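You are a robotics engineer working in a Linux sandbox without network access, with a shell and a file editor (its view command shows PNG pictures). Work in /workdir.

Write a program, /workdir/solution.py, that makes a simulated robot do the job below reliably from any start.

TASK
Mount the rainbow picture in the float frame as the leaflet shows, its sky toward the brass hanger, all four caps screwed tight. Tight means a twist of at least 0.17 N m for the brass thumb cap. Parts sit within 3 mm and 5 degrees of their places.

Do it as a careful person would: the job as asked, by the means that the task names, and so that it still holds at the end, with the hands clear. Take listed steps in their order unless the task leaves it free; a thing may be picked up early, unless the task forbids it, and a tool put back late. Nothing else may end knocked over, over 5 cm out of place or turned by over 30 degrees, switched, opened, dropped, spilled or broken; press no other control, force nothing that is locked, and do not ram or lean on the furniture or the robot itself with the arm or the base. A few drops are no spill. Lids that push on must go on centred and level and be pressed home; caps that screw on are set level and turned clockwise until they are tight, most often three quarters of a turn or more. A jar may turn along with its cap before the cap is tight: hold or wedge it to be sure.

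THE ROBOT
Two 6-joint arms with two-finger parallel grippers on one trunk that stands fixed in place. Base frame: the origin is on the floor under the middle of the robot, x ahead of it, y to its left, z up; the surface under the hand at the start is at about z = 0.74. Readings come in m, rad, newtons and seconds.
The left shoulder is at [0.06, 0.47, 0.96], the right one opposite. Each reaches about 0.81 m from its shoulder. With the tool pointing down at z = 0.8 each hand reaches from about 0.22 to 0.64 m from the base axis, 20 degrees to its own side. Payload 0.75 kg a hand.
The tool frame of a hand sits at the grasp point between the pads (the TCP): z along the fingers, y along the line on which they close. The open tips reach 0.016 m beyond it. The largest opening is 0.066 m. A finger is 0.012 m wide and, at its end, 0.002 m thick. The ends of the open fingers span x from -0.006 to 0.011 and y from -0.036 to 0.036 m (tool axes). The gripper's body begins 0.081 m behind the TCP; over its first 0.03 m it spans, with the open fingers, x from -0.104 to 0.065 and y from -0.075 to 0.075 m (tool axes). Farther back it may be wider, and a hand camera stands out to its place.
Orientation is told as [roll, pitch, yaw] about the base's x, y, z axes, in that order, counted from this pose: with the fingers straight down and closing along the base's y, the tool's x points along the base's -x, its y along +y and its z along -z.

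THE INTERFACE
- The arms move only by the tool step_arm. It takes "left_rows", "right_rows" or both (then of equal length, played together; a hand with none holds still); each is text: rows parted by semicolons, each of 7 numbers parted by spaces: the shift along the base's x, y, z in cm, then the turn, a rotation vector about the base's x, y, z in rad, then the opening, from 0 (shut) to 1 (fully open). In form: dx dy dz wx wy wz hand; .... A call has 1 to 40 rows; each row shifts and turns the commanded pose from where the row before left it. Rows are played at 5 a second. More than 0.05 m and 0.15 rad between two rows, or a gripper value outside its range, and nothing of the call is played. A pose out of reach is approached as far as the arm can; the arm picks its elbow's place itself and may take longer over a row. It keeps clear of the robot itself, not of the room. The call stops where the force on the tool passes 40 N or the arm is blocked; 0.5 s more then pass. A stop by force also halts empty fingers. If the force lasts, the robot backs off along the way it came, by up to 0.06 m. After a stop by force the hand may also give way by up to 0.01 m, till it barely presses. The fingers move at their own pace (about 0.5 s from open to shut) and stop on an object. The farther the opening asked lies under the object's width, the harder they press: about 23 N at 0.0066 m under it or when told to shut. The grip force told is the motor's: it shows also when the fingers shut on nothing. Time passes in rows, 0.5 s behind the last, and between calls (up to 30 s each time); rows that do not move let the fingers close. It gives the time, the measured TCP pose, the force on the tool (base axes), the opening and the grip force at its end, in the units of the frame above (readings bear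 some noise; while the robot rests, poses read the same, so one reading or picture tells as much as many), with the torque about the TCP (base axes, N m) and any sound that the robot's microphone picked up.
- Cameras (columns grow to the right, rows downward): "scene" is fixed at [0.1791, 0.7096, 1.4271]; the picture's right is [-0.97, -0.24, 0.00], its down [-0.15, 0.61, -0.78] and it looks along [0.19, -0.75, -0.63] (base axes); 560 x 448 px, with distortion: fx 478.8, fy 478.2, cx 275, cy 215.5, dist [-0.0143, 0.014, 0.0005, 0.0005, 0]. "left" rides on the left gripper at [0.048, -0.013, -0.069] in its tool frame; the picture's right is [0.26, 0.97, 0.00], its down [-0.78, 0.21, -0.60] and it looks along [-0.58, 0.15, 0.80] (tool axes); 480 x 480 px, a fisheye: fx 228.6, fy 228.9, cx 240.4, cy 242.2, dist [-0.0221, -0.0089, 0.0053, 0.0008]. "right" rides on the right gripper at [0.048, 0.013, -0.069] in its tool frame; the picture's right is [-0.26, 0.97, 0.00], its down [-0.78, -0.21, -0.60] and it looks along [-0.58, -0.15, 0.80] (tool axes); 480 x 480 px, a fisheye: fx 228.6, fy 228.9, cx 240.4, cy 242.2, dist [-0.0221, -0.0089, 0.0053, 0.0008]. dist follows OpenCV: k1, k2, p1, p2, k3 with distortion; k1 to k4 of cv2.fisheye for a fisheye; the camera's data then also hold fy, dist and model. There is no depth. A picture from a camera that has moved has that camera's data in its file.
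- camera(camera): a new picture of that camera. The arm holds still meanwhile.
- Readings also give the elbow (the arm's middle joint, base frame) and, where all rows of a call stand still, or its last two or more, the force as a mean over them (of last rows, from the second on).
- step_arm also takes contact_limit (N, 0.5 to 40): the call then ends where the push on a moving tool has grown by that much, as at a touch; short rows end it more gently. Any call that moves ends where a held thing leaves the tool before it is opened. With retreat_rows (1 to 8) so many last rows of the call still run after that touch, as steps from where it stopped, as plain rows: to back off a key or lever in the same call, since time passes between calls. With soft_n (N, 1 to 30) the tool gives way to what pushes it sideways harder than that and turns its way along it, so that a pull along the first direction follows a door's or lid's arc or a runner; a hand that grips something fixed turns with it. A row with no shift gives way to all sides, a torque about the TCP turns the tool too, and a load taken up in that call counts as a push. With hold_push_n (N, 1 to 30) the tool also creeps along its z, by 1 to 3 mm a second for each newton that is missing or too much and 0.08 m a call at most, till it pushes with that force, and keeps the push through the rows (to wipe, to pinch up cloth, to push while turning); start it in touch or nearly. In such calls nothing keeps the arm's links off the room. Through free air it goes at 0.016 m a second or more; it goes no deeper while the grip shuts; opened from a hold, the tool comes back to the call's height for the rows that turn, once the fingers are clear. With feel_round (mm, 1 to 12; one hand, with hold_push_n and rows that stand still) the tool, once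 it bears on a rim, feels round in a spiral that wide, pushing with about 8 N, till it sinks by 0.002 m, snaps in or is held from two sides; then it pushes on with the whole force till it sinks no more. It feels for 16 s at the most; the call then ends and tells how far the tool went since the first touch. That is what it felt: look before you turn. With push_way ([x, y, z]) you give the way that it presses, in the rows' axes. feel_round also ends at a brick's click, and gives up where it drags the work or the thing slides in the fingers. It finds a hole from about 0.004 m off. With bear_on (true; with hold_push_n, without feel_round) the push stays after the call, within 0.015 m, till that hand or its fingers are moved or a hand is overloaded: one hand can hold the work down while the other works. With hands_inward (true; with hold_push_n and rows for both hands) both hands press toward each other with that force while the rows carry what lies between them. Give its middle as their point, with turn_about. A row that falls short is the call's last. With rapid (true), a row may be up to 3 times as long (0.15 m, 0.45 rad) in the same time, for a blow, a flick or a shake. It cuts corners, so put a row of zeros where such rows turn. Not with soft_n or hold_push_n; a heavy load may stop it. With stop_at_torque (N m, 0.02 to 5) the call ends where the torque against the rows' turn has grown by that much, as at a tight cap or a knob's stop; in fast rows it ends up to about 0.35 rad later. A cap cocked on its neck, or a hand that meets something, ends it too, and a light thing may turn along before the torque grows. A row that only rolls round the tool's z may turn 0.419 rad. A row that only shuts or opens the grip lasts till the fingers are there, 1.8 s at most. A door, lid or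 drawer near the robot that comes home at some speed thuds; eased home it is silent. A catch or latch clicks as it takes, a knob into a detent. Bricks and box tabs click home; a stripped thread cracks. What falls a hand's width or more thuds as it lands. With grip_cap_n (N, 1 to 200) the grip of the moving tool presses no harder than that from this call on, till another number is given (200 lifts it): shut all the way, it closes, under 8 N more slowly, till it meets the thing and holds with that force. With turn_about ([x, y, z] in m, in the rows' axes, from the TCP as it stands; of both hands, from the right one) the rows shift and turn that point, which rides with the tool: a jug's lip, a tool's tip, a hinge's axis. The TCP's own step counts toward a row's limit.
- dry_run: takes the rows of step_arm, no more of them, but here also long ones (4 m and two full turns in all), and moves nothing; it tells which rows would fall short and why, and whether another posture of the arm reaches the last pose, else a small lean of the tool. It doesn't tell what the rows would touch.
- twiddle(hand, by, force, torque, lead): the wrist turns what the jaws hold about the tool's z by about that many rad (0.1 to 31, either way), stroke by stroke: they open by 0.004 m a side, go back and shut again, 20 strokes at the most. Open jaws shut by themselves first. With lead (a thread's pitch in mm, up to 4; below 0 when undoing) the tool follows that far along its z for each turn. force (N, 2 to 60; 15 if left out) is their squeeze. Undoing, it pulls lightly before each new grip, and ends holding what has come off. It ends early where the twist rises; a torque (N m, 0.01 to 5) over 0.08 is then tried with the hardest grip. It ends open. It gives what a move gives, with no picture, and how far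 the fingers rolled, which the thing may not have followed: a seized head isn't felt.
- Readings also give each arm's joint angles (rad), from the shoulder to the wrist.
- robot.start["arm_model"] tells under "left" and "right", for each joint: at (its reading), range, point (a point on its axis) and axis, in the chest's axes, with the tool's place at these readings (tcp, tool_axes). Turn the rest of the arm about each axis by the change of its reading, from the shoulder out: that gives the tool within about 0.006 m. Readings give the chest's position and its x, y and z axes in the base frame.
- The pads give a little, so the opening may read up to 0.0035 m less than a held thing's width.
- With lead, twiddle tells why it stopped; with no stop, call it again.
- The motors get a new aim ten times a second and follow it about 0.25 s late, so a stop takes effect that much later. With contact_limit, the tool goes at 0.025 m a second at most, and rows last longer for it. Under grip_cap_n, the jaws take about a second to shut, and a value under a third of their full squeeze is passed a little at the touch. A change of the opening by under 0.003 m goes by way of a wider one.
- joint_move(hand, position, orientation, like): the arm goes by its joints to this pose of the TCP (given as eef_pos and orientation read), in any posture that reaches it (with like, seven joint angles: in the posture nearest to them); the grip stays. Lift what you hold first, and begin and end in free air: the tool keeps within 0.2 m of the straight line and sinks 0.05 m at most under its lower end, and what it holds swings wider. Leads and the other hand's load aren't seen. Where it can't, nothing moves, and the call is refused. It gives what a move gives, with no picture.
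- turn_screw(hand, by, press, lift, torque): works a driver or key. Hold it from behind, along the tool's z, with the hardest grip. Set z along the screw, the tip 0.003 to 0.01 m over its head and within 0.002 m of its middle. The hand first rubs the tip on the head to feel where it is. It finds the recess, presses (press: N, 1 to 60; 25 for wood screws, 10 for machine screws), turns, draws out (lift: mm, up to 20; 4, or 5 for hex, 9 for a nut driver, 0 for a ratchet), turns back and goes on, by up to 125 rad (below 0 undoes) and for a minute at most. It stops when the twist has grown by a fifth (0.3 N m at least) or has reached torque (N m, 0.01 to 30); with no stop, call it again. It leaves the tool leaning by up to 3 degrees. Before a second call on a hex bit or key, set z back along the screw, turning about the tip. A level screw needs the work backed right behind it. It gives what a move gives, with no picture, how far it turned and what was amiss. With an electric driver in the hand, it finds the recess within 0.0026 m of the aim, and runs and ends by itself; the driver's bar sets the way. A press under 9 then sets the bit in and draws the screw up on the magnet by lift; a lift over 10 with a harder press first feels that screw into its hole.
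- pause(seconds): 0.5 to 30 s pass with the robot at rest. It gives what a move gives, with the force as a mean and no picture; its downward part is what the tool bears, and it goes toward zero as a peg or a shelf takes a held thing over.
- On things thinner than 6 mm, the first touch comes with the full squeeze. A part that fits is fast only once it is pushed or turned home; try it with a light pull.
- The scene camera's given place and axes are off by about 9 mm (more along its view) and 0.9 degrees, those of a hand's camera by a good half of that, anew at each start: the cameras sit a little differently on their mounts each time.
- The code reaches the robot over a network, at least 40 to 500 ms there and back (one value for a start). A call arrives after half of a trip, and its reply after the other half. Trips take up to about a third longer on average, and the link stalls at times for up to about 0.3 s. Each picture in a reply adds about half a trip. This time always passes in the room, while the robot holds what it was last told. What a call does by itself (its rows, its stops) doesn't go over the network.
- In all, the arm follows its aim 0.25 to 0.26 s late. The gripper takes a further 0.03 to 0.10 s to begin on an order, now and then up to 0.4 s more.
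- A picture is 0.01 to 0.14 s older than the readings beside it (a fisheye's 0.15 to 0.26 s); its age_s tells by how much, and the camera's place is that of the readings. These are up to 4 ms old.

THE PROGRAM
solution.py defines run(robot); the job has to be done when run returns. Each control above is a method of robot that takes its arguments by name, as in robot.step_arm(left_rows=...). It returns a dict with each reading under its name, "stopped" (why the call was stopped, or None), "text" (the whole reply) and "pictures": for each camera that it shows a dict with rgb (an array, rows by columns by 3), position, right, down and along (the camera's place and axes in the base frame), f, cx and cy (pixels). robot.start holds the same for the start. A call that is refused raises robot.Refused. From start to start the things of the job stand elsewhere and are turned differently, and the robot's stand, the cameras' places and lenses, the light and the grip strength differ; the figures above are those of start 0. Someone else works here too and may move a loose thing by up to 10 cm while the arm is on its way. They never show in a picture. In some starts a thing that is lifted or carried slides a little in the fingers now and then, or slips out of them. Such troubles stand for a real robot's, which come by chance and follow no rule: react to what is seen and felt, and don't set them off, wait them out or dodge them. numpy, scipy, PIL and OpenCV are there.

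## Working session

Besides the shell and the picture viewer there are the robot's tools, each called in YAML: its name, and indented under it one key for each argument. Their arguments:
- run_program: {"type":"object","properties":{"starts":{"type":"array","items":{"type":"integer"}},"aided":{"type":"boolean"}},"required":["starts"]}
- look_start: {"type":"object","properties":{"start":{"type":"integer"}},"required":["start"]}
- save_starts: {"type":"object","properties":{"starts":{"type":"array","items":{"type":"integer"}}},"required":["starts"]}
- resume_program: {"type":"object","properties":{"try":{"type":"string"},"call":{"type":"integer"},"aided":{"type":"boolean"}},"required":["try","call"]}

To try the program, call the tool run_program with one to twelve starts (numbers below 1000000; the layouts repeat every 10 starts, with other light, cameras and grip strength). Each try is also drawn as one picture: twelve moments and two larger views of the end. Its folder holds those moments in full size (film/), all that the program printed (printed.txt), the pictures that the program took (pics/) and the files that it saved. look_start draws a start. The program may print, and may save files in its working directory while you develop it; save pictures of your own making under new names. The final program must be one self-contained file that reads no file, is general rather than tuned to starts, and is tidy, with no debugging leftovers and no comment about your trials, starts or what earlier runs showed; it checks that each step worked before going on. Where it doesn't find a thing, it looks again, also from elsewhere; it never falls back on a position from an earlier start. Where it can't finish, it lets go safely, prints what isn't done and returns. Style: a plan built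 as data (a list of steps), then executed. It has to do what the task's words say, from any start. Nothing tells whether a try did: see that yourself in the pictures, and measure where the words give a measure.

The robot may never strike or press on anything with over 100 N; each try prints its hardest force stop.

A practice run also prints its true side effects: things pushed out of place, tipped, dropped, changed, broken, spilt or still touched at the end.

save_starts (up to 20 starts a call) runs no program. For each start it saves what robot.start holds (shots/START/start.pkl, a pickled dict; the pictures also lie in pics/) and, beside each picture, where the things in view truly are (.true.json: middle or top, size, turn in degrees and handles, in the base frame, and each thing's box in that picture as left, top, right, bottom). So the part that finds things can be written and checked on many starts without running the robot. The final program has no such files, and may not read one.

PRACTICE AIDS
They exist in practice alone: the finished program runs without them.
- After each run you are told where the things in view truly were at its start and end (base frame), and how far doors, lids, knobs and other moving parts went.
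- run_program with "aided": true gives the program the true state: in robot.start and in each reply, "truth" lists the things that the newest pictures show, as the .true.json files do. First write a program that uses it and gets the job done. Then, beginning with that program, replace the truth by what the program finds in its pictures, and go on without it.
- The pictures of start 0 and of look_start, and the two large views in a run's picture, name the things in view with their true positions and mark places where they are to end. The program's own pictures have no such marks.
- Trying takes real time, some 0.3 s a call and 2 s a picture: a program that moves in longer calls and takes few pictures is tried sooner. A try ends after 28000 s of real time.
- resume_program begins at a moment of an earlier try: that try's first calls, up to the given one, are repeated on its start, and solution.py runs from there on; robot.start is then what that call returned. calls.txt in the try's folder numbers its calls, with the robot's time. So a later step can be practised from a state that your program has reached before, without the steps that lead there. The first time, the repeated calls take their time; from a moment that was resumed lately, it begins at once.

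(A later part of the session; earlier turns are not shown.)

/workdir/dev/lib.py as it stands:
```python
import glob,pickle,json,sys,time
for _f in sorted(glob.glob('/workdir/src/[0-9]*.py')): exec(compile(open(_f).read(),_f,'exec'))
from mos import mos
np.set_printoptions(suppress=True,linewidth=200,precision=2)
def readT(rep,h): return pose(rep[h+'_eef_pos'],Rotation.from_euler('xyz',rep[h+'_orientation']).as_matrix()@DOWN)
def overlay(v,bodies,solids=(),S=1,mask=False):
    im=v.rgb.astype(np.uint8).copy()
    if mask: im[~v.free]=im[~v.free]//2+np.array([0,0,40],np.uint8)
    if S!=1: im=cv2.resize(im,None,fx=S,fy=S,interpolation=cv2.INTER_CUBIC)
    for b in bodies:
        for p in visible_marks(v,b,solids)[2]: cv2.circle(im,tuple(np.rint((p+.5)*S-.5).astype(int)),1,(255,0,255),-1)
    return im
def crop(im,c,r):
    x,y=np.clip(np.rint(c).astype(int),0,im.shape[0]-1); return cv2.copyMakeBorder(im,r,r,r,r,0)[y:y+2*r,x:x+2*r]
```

```bash
cd /workdir/dev && cat hk.py && python hk.py 2>&1 | tail -40; cat ed.py
```

```text
from lib import *
import re
out={'p':[],'g':[]}
for d in sorted(sum((glob.glob('../runs/'+a) for a in sys.argv[1:]),[])):
    D=pickle.load(open(d+'/log.pkl','rb')); V={v['n']:v for v in D['views']}; rows=[]; res=[]; kind=None
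    for l in open(d+'/out.txt'):
        if '== ' in l:
            if res:
                A=np.array([r[1] for r in res]); out[kind].append(A.mean(0))
                if len(res)>1: print(d[8:].replace('_start',' '),kind,''.join(r[0] for r in res)[-6:].rjust(6),A.mean(0).round(1),np.mean([r[2] for r in res if r[0]=='h'] or [0],0).round(1))
            kind='p' if 'picture' in l else 'g'; res=[]
        if 'plate watch_plate' in l:
            v=np.array(re.findall(r'-?\d+\.?\d*',l),float); B=V[int(v[0])]['back']
            T=pose(v[2:5]*1e-3-.002*Z,turn(np.radians(v[5:8]))); far=np.array([0,-.085 if kind=='p' else .085,0])
            est=(carry(T,far)-carry(B,far))[:2]*1e3; mid=carry(T,Z*.002)*1e3
            pe=(mid-v[8:11]); be=(carry(B,far)-far)[:2]*1e3-v[13:15]
            rows.append(np.r_[est,pe,be,est-pe[:2]+be])
        if 'hook_on' in l and len(rows)>1: res.append(('H' if 'True' in l else 'h',rows[-2],(rows[-1]-rows[-2])[:2]))
print('est miss xy | plate err xyz | stud err xy | true miss xy || drift')
for k,v in out.items(): print(k,len(v),np.mean(v,0),np.std(v,0))
numpy/_core/fromnumeric.py:3860: RuntimeWarning: Mean of empty slice.
  return _methods._mean(a, axis=axis, dtype=dtype,
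numpy/_core/_methods.py:144: RuntimeWarning: invalid value encountered in scalar divide
  ret = ret.dtype.type(ret / rcount)
numpy/_core/_methods.py:222: RuntimeWarning: Degrees of freedom <= 0 for slice
  ret = _var(a, axis=axis, dtype=dtype, out=out, ddof=ddof,
numpy/_core/_methods.py:180: RuntimeWarning: invalid value encountered in divide
  arrmean = um.true_divide(arrmean, div, out=arrmean,
numpy/_core/_methods.py:214: RuntimeWarning: invalid value encountered in scalar divide
  ret = ret.dtype.type(ret / rcount)
est miss xy | plate err xyz | stud err xy | true miss xy || drift
p 0 nan nan
g 0 nan nan
import glob
def sub(f, old, new, n=1):
    p=glob.glob('/workdir/src/'+f+'*')[0] if f[0].isdigit() else '/workdir/'+f
    s=open(p).read()
    assert s.count(old)==n, (f, s.count(old), old[:70])
    open(p,'w').write(s.replace(old,new))
def func(f, name, new):
    """replace top-level def name by new text"""
    import re
    p=glob.glob('/workdir/src/'+f+'*')[0]; s=open(p).read()
    m=re.search(r'^def '+name+r'\(.*?(?=\n\n\n|\n?\Z)', s, re.S|re.M); assert m,(f,name)
    open(p,'w').write(s[:m.start()]+new.strip('\n')+s[m.end():])
```

```bash
cd /workdir && cat src/10_geom* src/62_parts*
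```

```text
# ---------------------------------------------------------------- poses and kinematics

X, Y, Z = np.eye(3)
HANDS = ("left", "right")
SIDE = {"left": -1.0, "right": 1.0}
DOWN, UPEND = np.diag([-1.0, 1.0, -1.0]), np.diag([-1.0, 1.0, -1.0, 1.0])
UPPER_ARM, ARM_BEND, FOREARM, HAND_LENGTH = 0.30585, 0.19595, 0.3, 0.1998


def turn(vector):
    """The rotation matrix of a rotation vector."""
    return cv2.Rodrigues(np.asarray(vector, float))[0]


def turn_vector(matrix):
    return Rotation.from_matrix(matrix).as_rotvec()


def unit(v):
    return v / (np.linalg.norm(v, axis=-1, keepdims=True) + 1e-12)


def wrap(angle):
    return (angle + np.pi) % (2 * np.pi) - np.pi


def heading(angle):
    return np.array([np.cos(angle), np.sin(angle), 0.0])


def bearing(v):
    return np.arctan2(v[1], v[0])


def pose(place=(0, 0, 0), axes=None):
    T = np.eye(4)
    T[:3, 3] = place
    if axes is not None:
        T[:3, :3] = axes
    return T


def inverse(T):
    return pose(-T[:3, :3].T @ T[:3, 3], T[:3, :3].T)


def carry(T, points):
    return np.asarray(points, float) @ T[:3, :3].T + T[:3, 3]


def shifted(T, shift):
    return pose(T[:3, 3] + shift, T[:3, :3])


def nudged(T, step):
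    """T shifted by step[:3] and turned about its own origin by step[3:]."""
    return pose(T[:3, 3] + step[:3], turn(step[3:]) @ T[:3, :3])


def gap(A, B):
    """The step that nudges A into B."""
    return np.r_[B[:3, 3] - A[:3, 3], turn_vector(B[:3, :3] @ A[:3, :3].T)]


def shoulder(hand):
    return np.array([0.06, -0.47 * SIDE[hand], 0.96])


def chain(hand, q):
    """The tool's pose, and each joint's axis and a point on it."""
    s, root = SIDE[hand], shoulder(hand)
    waist = turn(Z * s * q[0])
    elbow = root + waist @ turn(Y * (q[1] + ARM_BEND))[:, 2] * UPPER_ARM
    fore = waist @ turn(Y * (q[1] + q[2]))
    wrist = elbow + fore[:, 2] * FOREARM
    rolled = fore @ turn(Z * s * q[3])
    tool = rolled @ turn(Y * q[4]) @ turn(Z * s * q[5])
    axes = np.array([s * Z, waist[:, 1], waist[:, 1], s * fore[:, 2], rolled[:, 1], s * tool[:, 2]])
    points = np.array([root, root, elbow, wrist, wrist, wrist])
    return pose(wrist + tool[:, 2] * HAND_LENGTH, tool), axes, points


def forward(hand, q):
    return chain(hand, q)[0]


def backward(hand, T, near=None):
    """The joint angles for a tool pose (of the two wrist postures the one next to near), or None."""
    s = SIDE[hand]
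    w = T[:3, 3] - T[:3, 2] * HAND_LENGTH - shoulder(hand)
    cosine = (w @ w - UPPER_ARM ** 2 - FOREARM ** 2) / (2 * UPPER_ARM * FOREARM)
    if cosine > 1.01:
        return None
    bend, swing = np.arccos(np.clip(cosine, -1, 1)), bearing(w)
    lean = np.arctan2(np.hypot(w[0], w[1]), w[2])
    lean -= np.arctan2(FOREARM * np.sin(bend), UPPER_ARM + FOREARM * np.cos(bend))
    M = (turn(Z * swing) @ turn(Y * (lean + bend))).T @ T[:3, :3]
    q = np.array([s * swing, lean - ARM_BEND, bend + ARM_BEND, s * np.arctan2(M[1, 2], M[0, 2]),
                  np.arccos(np.clip(M[2, 2], -1, 1)), s * np.arctan2(M[2, 1], -M[2, 0])])
    if near is not None:
        flipped = np.r_[q[:3], wrap(q[3] + np.pi), -q[4], wrap(q[5] + np.pi)]
        if np.abs(flipped - near).sum() < np.abs(q - near).sum():
            return flipped
    return q



CELL = 0.0015
WORK_PLACE = np.array([[-0.2, -0.51], [0.28, 0.51]])


def open_to(kit, view, points):
    """Which of the points this view shows."""
    shown = view.shows(view.project(points))
    for screen in kit.screens():
        shown[shown] = ~screen.hides(view.place, points[shown])
    return shown


def spot_scores(kit, views, points):
    """For a level grid of points, how much the views show a small ring or a lone busy patch round each."""
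    edges = busy = weight = np.zeros(points.shape[:2])
    for view in views:
        sight = view.place - points
        distance = np.linalg.norm(sight, axis=2)
        steepness = sight[..., 2] / distance
        share = open_to(kit, view, points) * (steepness > 0.45) * (0.2 * steepness / distance) ** 2
        seen = grain(view.colours(view.project(points)), 0.04)
        edges, busy, weight = edges + share * seen, busy + share * np.abs(seen), weight + share
    steps = np.arange(-16, 17) * CELL
    offsets = steps + 1j * steps[:, None]
    band = lambda radius, width=CELL: np.exp(-0.5 * ((np.abs(offsets) - radius) / width) ** 2)
    mean = lambda field, kernel: sum(cv2.filter2D(np.float32(part(field) / (weight + 0.05)), -1, part(kernel))
                                     for part in (np.real, np.imag)) / np.abs(kernel).sum()
    rings = [mean(edges, ring * np.exp(2j * np.angle(offsets)))
             for ring in (band(HOLE_RADIUS) + band(Spacer.radius), band(Cap.radius - Cap.chamfer / 2))]
    disc = 1.0 * (np.abs(offsets) < Cap.radius)
    return np.max(rings, axis=0) + mean(busy, disc) - mean(busy, band(0.02, 0.002))


def likely_spots(kit, views, area, count):
    """The places in the area that most look as if a small part were there."""
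    grid = np.dstack(np.meshgrid(*(np.arange(*span, CELL) for span in area.T), 0.0))
    floors, spots = kit.floor(grid).round(3), []
    for floor in np.unique(floors):
        score = spot_scores(kit, views, grid + Z * (floor + 0.014))
        peaks = (score == ndimage.maximum_filter(score, 19)) & (score > 0.25)
        peaks &= ndimage.maximum_filter(floors == floor, 13)
        spots += zip(score[peaks], grid[peaks])
    return [spot for _, spot in sorted(spots, key=lambda spot: -spot[0])[:count]]


def likeness(kit, views, part, shifts=np.zeros((1, 3))):
    """From 0 to 1, for each shift of the part: how well the edges in the views run along its outline."""
    agreement = []
    for view in views:
        _, points, _, normals = visible_marks(view, part, kit.screens())
        pixels = np.rint(view.project(points[:, None] + shifts)).astype(int).clip(0, min(view.free.shape) - 1)
        agreement.append((view.grain[pixels[..., 1], pixels[..., 0]] * (normals @ (1, -1j))[:, None] ** 2).real)
    agreement = np.vstack(agreement)
    return agreement.sum(0) / (len(agreement) + 8)


def colours_at(kit, views, points):
    """The logs of the colours that the views show at the points."""
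    colours = [view.colours(view.project(points[None]))[0][open_to(kit, view, points)] for view in views]
    return np.log(8 + np.vstack(colours))


def refit(kit, views, part, reach):
    """Slides the part, by up to reach, to where it shows best. Returns how well that is, from 0 to 1."""
    steps = np.linspace(-reach, reach, 21)
    shifts = np.array([(x, y, 0) for x in steps for y in steps])
    scores = likeness(kit, views, part, shifts) - 0.05 * (shifts ** 2).sum(1) / reach ** 2
    part.T, part.slack = shifted(part.T, shifts[scores.argmax()]), sliding(0.001, 0.12 * part.lying)
    fit = Fit(views, [part], kit.screens(), (3, 2))
    part.slack = slack()
    return (fit.support(part) + likeness(kit, views, part)[0]) / 2


def plausible(kit, views, part):
    """Whether the part has the right colour, rests on something and is inside nothing."""
    inner = part.place + 0.6 * (part.skin() - part.place)
    warmth = colours_at(kit, views, inner) @ WARM
    foot = part.place[2] - (part.radius if part.lying else part.height / 2)
    return (len(warmth) > 0 and (np.quantile(warmth, 0.7) > 0.74) == isinstance(part, Cap)
            and abs(kit.floor(part.place) - foot) < 0.001 and kit.clearance(part.skin()).min() > -0.002)


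def examine(kit, views, spot, kinds):
    """The standing or lying part that best explains what the views show at the spot, or None."""
    spot = spot * (1, 1, 0)
    top = spot + Z * (kit.floor(spot) + 0.014)
    views = [view for view in views if open_to(kit, view, top[None])[0]]
    views = sorted(views, key=lambda view: np.linalg.norm((view.place - top) * (1.5, 1.5, 1)))[:3]
    floors = {kit.floor(spot + heading(angle) * 0.012) for angle in np.arange(4) * np.pi / 2}
    best = None
    for yaw in (None, *np.arange(8) * np.pi / 8) if views else ():
        for kind, floor in itertools.product(kinds, floors):
            part = kind(pose(spot + Z * (floor + kind.height / 2)) if yaw is None else
                        pose(spot + Z * (floor + kind.radius), turn(Z * yaw) @ turn(Y * np.pi / 2)))
            part.shown = refit(kit, views, part, 0.012) - 0.15 * (floor > BOARD_TOP)
            if (best is None or part.shown > best.shown) and plausible(kit, views, part):
                best = part
        if best and best.shown > 0.62:
            break
    return best


def hollowness(kit, views, part, end):
    """How much darker than its rim the middle of one end face is, in each view that faces it."""
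    face = Z * end * part.height / 2
    points = carry(part.T, np.vstack([face, ring_marks(face, 0.0075, 8)[:, :3]]))
    facing = [view for view in views if unit(view.place - part.place) @ part.axis * end > 0.35]
    lights = [colours_at(kit, [view], points) @ LIGHT for view in facing if open_to(kit, view, points).all()]
    return [np.quantile(light[1:], 0.3) - light[0] for light in lights]


def inspect(rig, guess):
    """Looks at a guessed part from several sides. Returns the part that is there, or None."""
    kit, arm, views = rig.kit, rig.nearest(guess.place), []
    rig.clear_way(arm)
    endwise = bearing(guess.axis) - bearing(guess.place - arm.root) if guess.lying else np.pi / 2
    for twist in sorted(sorted(wrap(endwise + np.arange(4) * np.pi / 2), key=abs)[:3]):
        with contextlib.suppress(Trouble):
            views.append(rig.look_at(arm, guess.place, 0.15, twist, 0.0, 0.4))
    views = [view for view in views if view.placed] or views
    part = examine(kit, views, guess.place, [type(guess)])
    if part is None or part.shown < np.clip(0.84 - guess.shown, 0.3, 0.42):
        return None
    if sum(end * (depth - 0.2) for end in (1, -1) for depth in hollowness(kit, views, part, end)) > 0:
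        part.T = part.T @ UPEND
    return part


def collect(rig, views, area=WORK_PLACE):
    """Adds the parts that the views show in the area to the kit; unclear ones get a closer look."""
    kit = rig.kit
    new = lambda point: all(np.linalg.norm((point - part.place)[:2]) > 0.017 for part in kit.parts)
    guesses = [examine(kit, views, spot, kit.missing()) for spot in likely_spots(kit, views, area, 30) if new(spot)]
    for guess in sorted(filter(None, guesses), key=lambda guess: -guess.shown):
        if guess.shown > 0.3 and type(guess) in kit.missing() and new(guess.place):
            plain = guess.shown > 0.64 and isinstance(guess, Spacer) and not guess.lying
            part = guess if plain else inspect(rig, guess)
            if part and new(part.place):
                kit.parts.append(part)


def take_stock(rig, needed=None):
    """Looks, each time from elsewhere, till everything is found, or else a thing of the needed kind."""
    kit = rig.kit
    at_hand = lambda: any(type(thing) is needed for thing in kit.parts + kit.plates)
    for _ in range(4):
        if at_hand() or len(kit.known) == 2 and not kit.missing():
            break
        collect(rig, survey(rig))
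    if needed and not at_hand():
        raise Trouble(f"no {needed.name} was found")


def shows_at(rig, arm, part, goal):
    """Whether two close pictures show the part at the pose that goal() gives."""
    views = [rig.look_at(arm, goal()[:3, 3], 0.14, twist, 0.0, 0.3) for twist in (-0.7, 0.7)]
    part.T = goal()
    return refit(rig.kit, views, part, 0.003) > 0.42


def search_near(rig, part, point):
    """Looks for a part that has gone from this point: on a stud close by, round about, and then everywhere."""
    arm, back = rig.nearest(point), rig.kit.back
    rig.clear_way(arm)
    for index in range(len(STUDS)):
        seat = lambda: pose(back.stud(index, part.rest))
        close = np.linalg.norm((back.stud(index) - point)[:2]) < 0.015
        if close and not back.on_stud(type(part), index) and shows_at(rig, arm, part, seat):
            return back.mount(part)
    point = np.r_[np.clip(point[:2], *WORK_PLACE * 0.8), BOARD_TOP]
    views = [rig.look_at(arm, point, 0.24, twist) for twist in (-1.3, 0.0, 1.3)]
    collect(rig, views, np.clip(point[:2] + [[-0.15], [0.15]], *WORK_PLACE))
    take_stock(rig)
```

```bash
cd /workdir && ls runs | tr '\n' ' '; echo; grep -h -A1 'weak view' runs/01[3-6]*/out.txt | grep -B1 'watch_plate' | head -20; cd dev; python hk.py '01[456]_*' 2>&1 | tail -22
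```

```text
002_start1 003_start0 004_start0 004_start1 005_start0 005_start5 005_start9 006_start0 007_start0 007_start10 007_start21 008_start0 008_start3 008_start6 009_start30 009_start31 009_start32 009_start33 009_start34 009_start35 009_start36 009_start37 009_start38 009_start9 010_start40 010_start42 010_start44 010_start47 011_start50 011_start51 011_start52 011_start53 011_start54 011_start55 011_start56 011_start57 011_start58 011_start59 012_start57 014_start56 015_start60 015_start61 015_start62 015_start63 015_start64 015_start65 015_start66 015_start67 015_start68 015_start69 015_start74 015_start78 016_start53 016_start64 016_start70 016_start71 016_start72 016_start73 016_start74 016_start75 016_start76 016_start77 016_start79 016_start88 
015 61 g     HH [ 0.6  0.1  1.3 -0.1 -0.2  1.   0.1  0.3  0.2] 0.0
015 62 g     hH [-0.1  0.2 -1.   0.1 -1.9  1.2  0.1  2.1  0.2] [0.3 0.4]
015 78 p     hH [ 0.9 -0.2 -0.6  0.5  0.3 -0.2  0.   1.3 -0.7] [ 0.1 -0.9]
016 53 p hhhhhH [-0.1 -0.1 -0.8  0.6 -0.1 -0.1 -2.   0.5 -2.7] [ 1.4 -1.4]
016 70 p     HH [ 0.   0.1  0.2  0.   0.3  0.4 -0.7  0.2 -0.7] 0.0
016 71 g     hH [-0.4 -0.4 -1.1 -0.7 -2.2  0.8 -0.   1.6  0.2] [1.2 1. ]
016 72 p     hH [ 0.4 -0.4 -0.6 -0.1 -0.2  0.1 -0.8  1.  -1.2] [ 0.2 -0.7]
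016 76 p hhhhhH [-0.   0.1 -0.3  0.7 -0.2  0.1 -1.5  0.3 -2. ] [ 1.5 -1.2]
016 77 p     hH [ 1.  -0.1 -0.1  0.  -0.4  0.2  0.4  1.2  0.3] [ 1.9 -0.1]
016 88 p     hH [ 0.5  0.2 -0.2  0.6  0.2  0.  -0.2  0.8 -0.7] [ 0.  -2.2]
est miss xy | plate err xyz | stud err xy | true miss xy || drift
p 23 [-0.18 -0.14 -0.38  0.44 -0.1   0.06 -0.33  0.27 -0.91] [0.63 0.42 0.42 0.36 0.32 0.15 0.55 0.71 0.67]
g 21 [-0.32  0.11  0.08 -0.04 -1.    0.99  0.13  0.59  0.28] [0.68 0.45 0.89 0.5  0.81 0.21 0.36 1.17 0.64]
```

```bash
cd /workdir; cat dev/scr.py
```

```text
import glob,sys,re
for d in sorted(glob.glob('/workdir/runs/'+sys.argv[1])):
    for l in open(d+'/out.txt'):
        w=l.split()
        if 'screwing' in l: head=w[2][0]+' '+w[3]+' '+w[4]; tw=[]
        if ' air ' in l: a=[x.split('/') for x in w if x.count('/')==2]; air=sum(float(x[1]) for x in a)/len(a); d0=a[0][0]
        if ' twist ' in l: a=[x.split('/') for x in w if x.count('/')==2]; tw.append('%s/%.0f%s'%(a[-1][0],max(float(x[1]) for x in a)-air,'!'*(len(a)<3 or float(a[-1][2])<20.8)))
        if ' tight ' in l: print(d.split('start')[1],head,'air %.0f'%air,d0,*tw,w[2][0],w[3])
```

```bash
cd /workdir/dev && python scr.py '016_*'; grep -h ' twist\| air ' ../runs/016_start53/out.txt; sed -n 1,60p ../src/20_fit.py
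```

```text
53 r 0.35 2.20 air 7 1 22/34 23/33 23/27 T 23
53 r 0.00 5.40 air 11 -2 31/56 31/28 31/32 T 31
53 r 0.00 5.40 air 8 -3 20/41 20/40 21/31 T 21
53 r 0.00 5.40 air 4 -4 19/38 21/42 33/64 T 33
64 r 0.65 1.20 air 4 2 13/19 36/7 38/20 55/29 T 55
64 r 0.00 5.40 air 9 -1 10/16 21/30 21/18 21/30 T 21
64 r 0.20 2.80 air 7 -4 16/21 16/16 17/23 18/18 T 18
64 r 0.00 5.40 air 6 -6 19/43 20/27 20/26 T 20
70 l 0.20 2.60 air 7 -6 14/29 17/31 45/9 45/36 T 45
70 r 0.00 5.40 air 9 -3 18/39 19/38 19/32 T 19
70 l 0.00 5.40 air 9 -10 13/31 17/29 28/55 T 28
70 r 0.00 5.40 air 7 -5 28/71 28/37 28/47 T 28
71 r 0.50 1.80 air 7 3 14/23 16/33 17/29 T 17
71 r 0.00 5.40 air 11 -8 16/31 16/24 17/25 T 17
71 r 0.00 5.40 air 9 -2 14/26 16/26 16/23 T 16
71 r 0.00 5.40 air 12 -6 17/37 18/21 18/22 T 18
72 l 0.20 2.20 air 8 -3 12/27 15/30 16/28 T 16
72 r 0.00 5.40 air 10 -2 16/22 16/29 16/24 T 16
72 l 0.00 5.40 air 13 -2 16/25 16/25 21/31 T 21
72 r 0.00 5.40 air 11 -3 17/20 25/37 25/24 T 25
73 r 0.35 2.20 air 7 2 16/22 17/18 17/21 T 17
73 r 0.00 5.40 air 9 -4 16/27 16/27 17/24 T 17
73 r 0.00 5.40 air 7 -3 16/26 16/23 16/29 T 16
73 r 0.00 5.40 air 7 -5 16/24 17/24 17/28 T 17
74 r 0.65 1.20 air 5 1 22/14 22/15 22/17 32/19 41/12 49/19 55/29 T 55
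74 r 0.00 5.40 air 10 -4 9/19 16/22 20/26 T 20
74 r 0.20 2.60 air 9 1 12/18 15/23 16/17 T 16
74 r 0.00 5.40 air 9 -7 14/27 14/27 15/22 T 15
76 l 0.35 2.40 air 7 3 17/32 18/30 18/19 T 18
76 r 0.00 5.40 air 5 -2 15/36 16/31 17/32 T 17
76 l 0.00 5.40 air 13 -4 14/35 18/27 18/32 T 18
76 r 0.00 5.40 air 7 -1 18/39 19/41 20/28 T 20
77 l 0.20 2.40 air 8 -2 15/29 16/28 19/22 T 19
77 r 0.00 5.40 air 16 -1 18/19 27/46 27/23 T 27
77 l 0.00 5.40 air 9 -3 14/29 17/31 17/36 T 17
77 r 0.00 5.40 air 11 -7 14/17 18/30 19/22 T 19
79 l 0.20 2.60 air 6 3 19/33 20/28 20/41 T 20
79 r 0.00 5.40 air 12 -1 14/23 15/28 17/29 T 17
79 l 0.00 5.40 air 9 0 17/27 17/27 18/27 T 18
79 r 0.00 5.40 air 7 -2 17/29 17/33 18/35 T 18
88 l 0.65 1.40 air 4 -2 11/15 14/12 18/14 18/8 19/16 19/18 19/6 19/13 20/6 20/9 F 20
88 r 0.35 2.20 air 5 -3 14/28 22/26 22/24 T 22
88 l 0.20 2.80 air 7 -8 11/17 12/20 16/19 T 16
88 r 0.00 5.40 air 8 -4 13/30 15/31 15/28 T 15
491   air 1/8/42.0 1/5/42.0 1/7/42.0 T(59 84 56 y-158 t0)
497   twist 7/13/22.9 13/30/22.5 22/41/22.5 T(59 84 56 y-179 t0)
505   twist 22/23/23.1 22/40/22.6 23/37/23.0 T(59 84 56 y-180 t0)
513   twist 23/28/22.6 23/34/23.3 23/21/23.3 T(59 84 56 y180 t0)
581   air -2/12/42.0 -2/10/42.0 -2/12/42.0 T(58 -89 56 y-63 t0)
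589   twist 11/31/21.6 24/58/21.6 31/67/22.3 T(56 -89 56 y-96 t0)
601   twist 31/34/22.6 31/38/22.7 31/39/23.1 T(56 -90 56 y-96 t0)
614   twist 31/36/22.7 31/43/22.6 31/36/23.6 T(56 -90 56 y-96 t0)
682   air -3/6/41.5 -3/11/41.5 -3/6/41.5 T(-63 82 56 y8 t0)
688   twist 10/33/22.6 19/49/22.7 20/40/23.1 T(-62 83 56 y-15 t0)
700   twist 20/48/22.7 20/28/23.2 20/24/22.7 T(-62 84 56 y-15 t0)
709   twist 21/36/22.8 20/39/23.0 21/29/22.9 T(-61 83 56 y-16 t0)
775   air -4/5/41.7 -4/5/41.7 -4/3/41.7 T(-66 -87 56 y-136 t0)
781   twist 9/22/23.2 18/42/22.7 19/33/23.1 T(-67 -87 56 y-159 t0)
789   twist 21/46/23.0 21/26/23.2 21/36/22.5 T(-67 -87 56 y-161 t0)
798   twist 28/64/21.4 32/68/21.5 33/65/21.9 T(-72 -84 57 y168 t0)

# ---------------------------------------------------------------- pictures and edge fitting

STEP, RIDGE, ANY = range(3)
WARM, BLUE, LIGHT, DARK = (1.0, 0.0, -1.0), (0.0, -1.0, 1.0), (0.3, 0.5, 0.2), (-0.3, -0.5, -0.2)
WHITE, NO_BLUE, GEMS, GREEN = (0.0, 0.0, 1.0), (0.0, 0.0, -1.0), (-0.8, -0.2, 0.0), (-2.5, 2.0, 0.3)
IMAGE_RADIUS = 236


class Rigid:
    """Something with a pose T. The columns of slack are the ways it may be off, one sigma each."""

    def __init__(self, T):
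        self.T = T
        self.slack = np.zeros((6, 0))

    @property
    def place(self):
        return self.T[:3, 3]

    def local(self, points):
        return carry(inverse(self.T), points)


def slack(shift=(0, 0, 0), spin=(0, 0, 0)):
    sigmas = np.r_[np.broadcast_to(shift, 3), np.broadcast_to(spin, 3)].astype(float)
    return np.diag(sigmas)[:, sigmas > 0]


def grain(rgb, floor):
    """The way that the colour changes at each pixel: twice its angle, as a complex number of size 0 to 1."""
    down, right = np.gradient(cv2.GaussianBlur(np.log(rgb + 12), (0, 0), 0.7), axis=(0, 1))
    squares = ((right + 1j * down) ** 2).sum(2)
    return squares / (np.abs(squares) + floor ** 2)


class View(Rigid):
    """One fisheye picture and the pose of the camera that took it."""

    def __init__(self, picture):
        u, _, vt = np.linalg.svd(np.column_stack([picture[k] for k in ("right", "down", "along")]))
        super().__init__(pose(picture["position"], u @ vt))
        self.rgb = np.asarray(picture["rgb"], np.float32)
        self.focal = np.array([picture["f"], picture["fy"]])
        self.centre = np.array([picture["cx"], picture["cy"]])
        self.lens = np.r_[np.array(picture["dist"])[3::-1], 1.0]
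        rows, columns = np.indices(self.rgb.shape[:2])
        height, width = rows.shape
        inside = np.hypot(columns - width / 2, rows - height / 2) < IMAGE_RADIUS
        self.free = inside & (np.minimum(rows, columns) > 3) & (rows < height - 4) & (columns < width - 4)

    def project(self, points):
        c = self.local(points)
        r = np.hypot(c[..., 0], c[..., 1]) + 1e-12
        angle = np.minimum(np.arctan2(r, c[..., 2]), 1.9)
        return c[..., :2] * (angle * np.polyval(self.lens, angle ** 2) / r)[..., None] * self.focal + self.centre

    def colours(self, pixels):
        """The colours at an array of pixels (rows by columns by 2)."""
        return cv2.remap(self.rgb, pixels.astype(np.float32), None, cv2.INTER_LINEAR)
```

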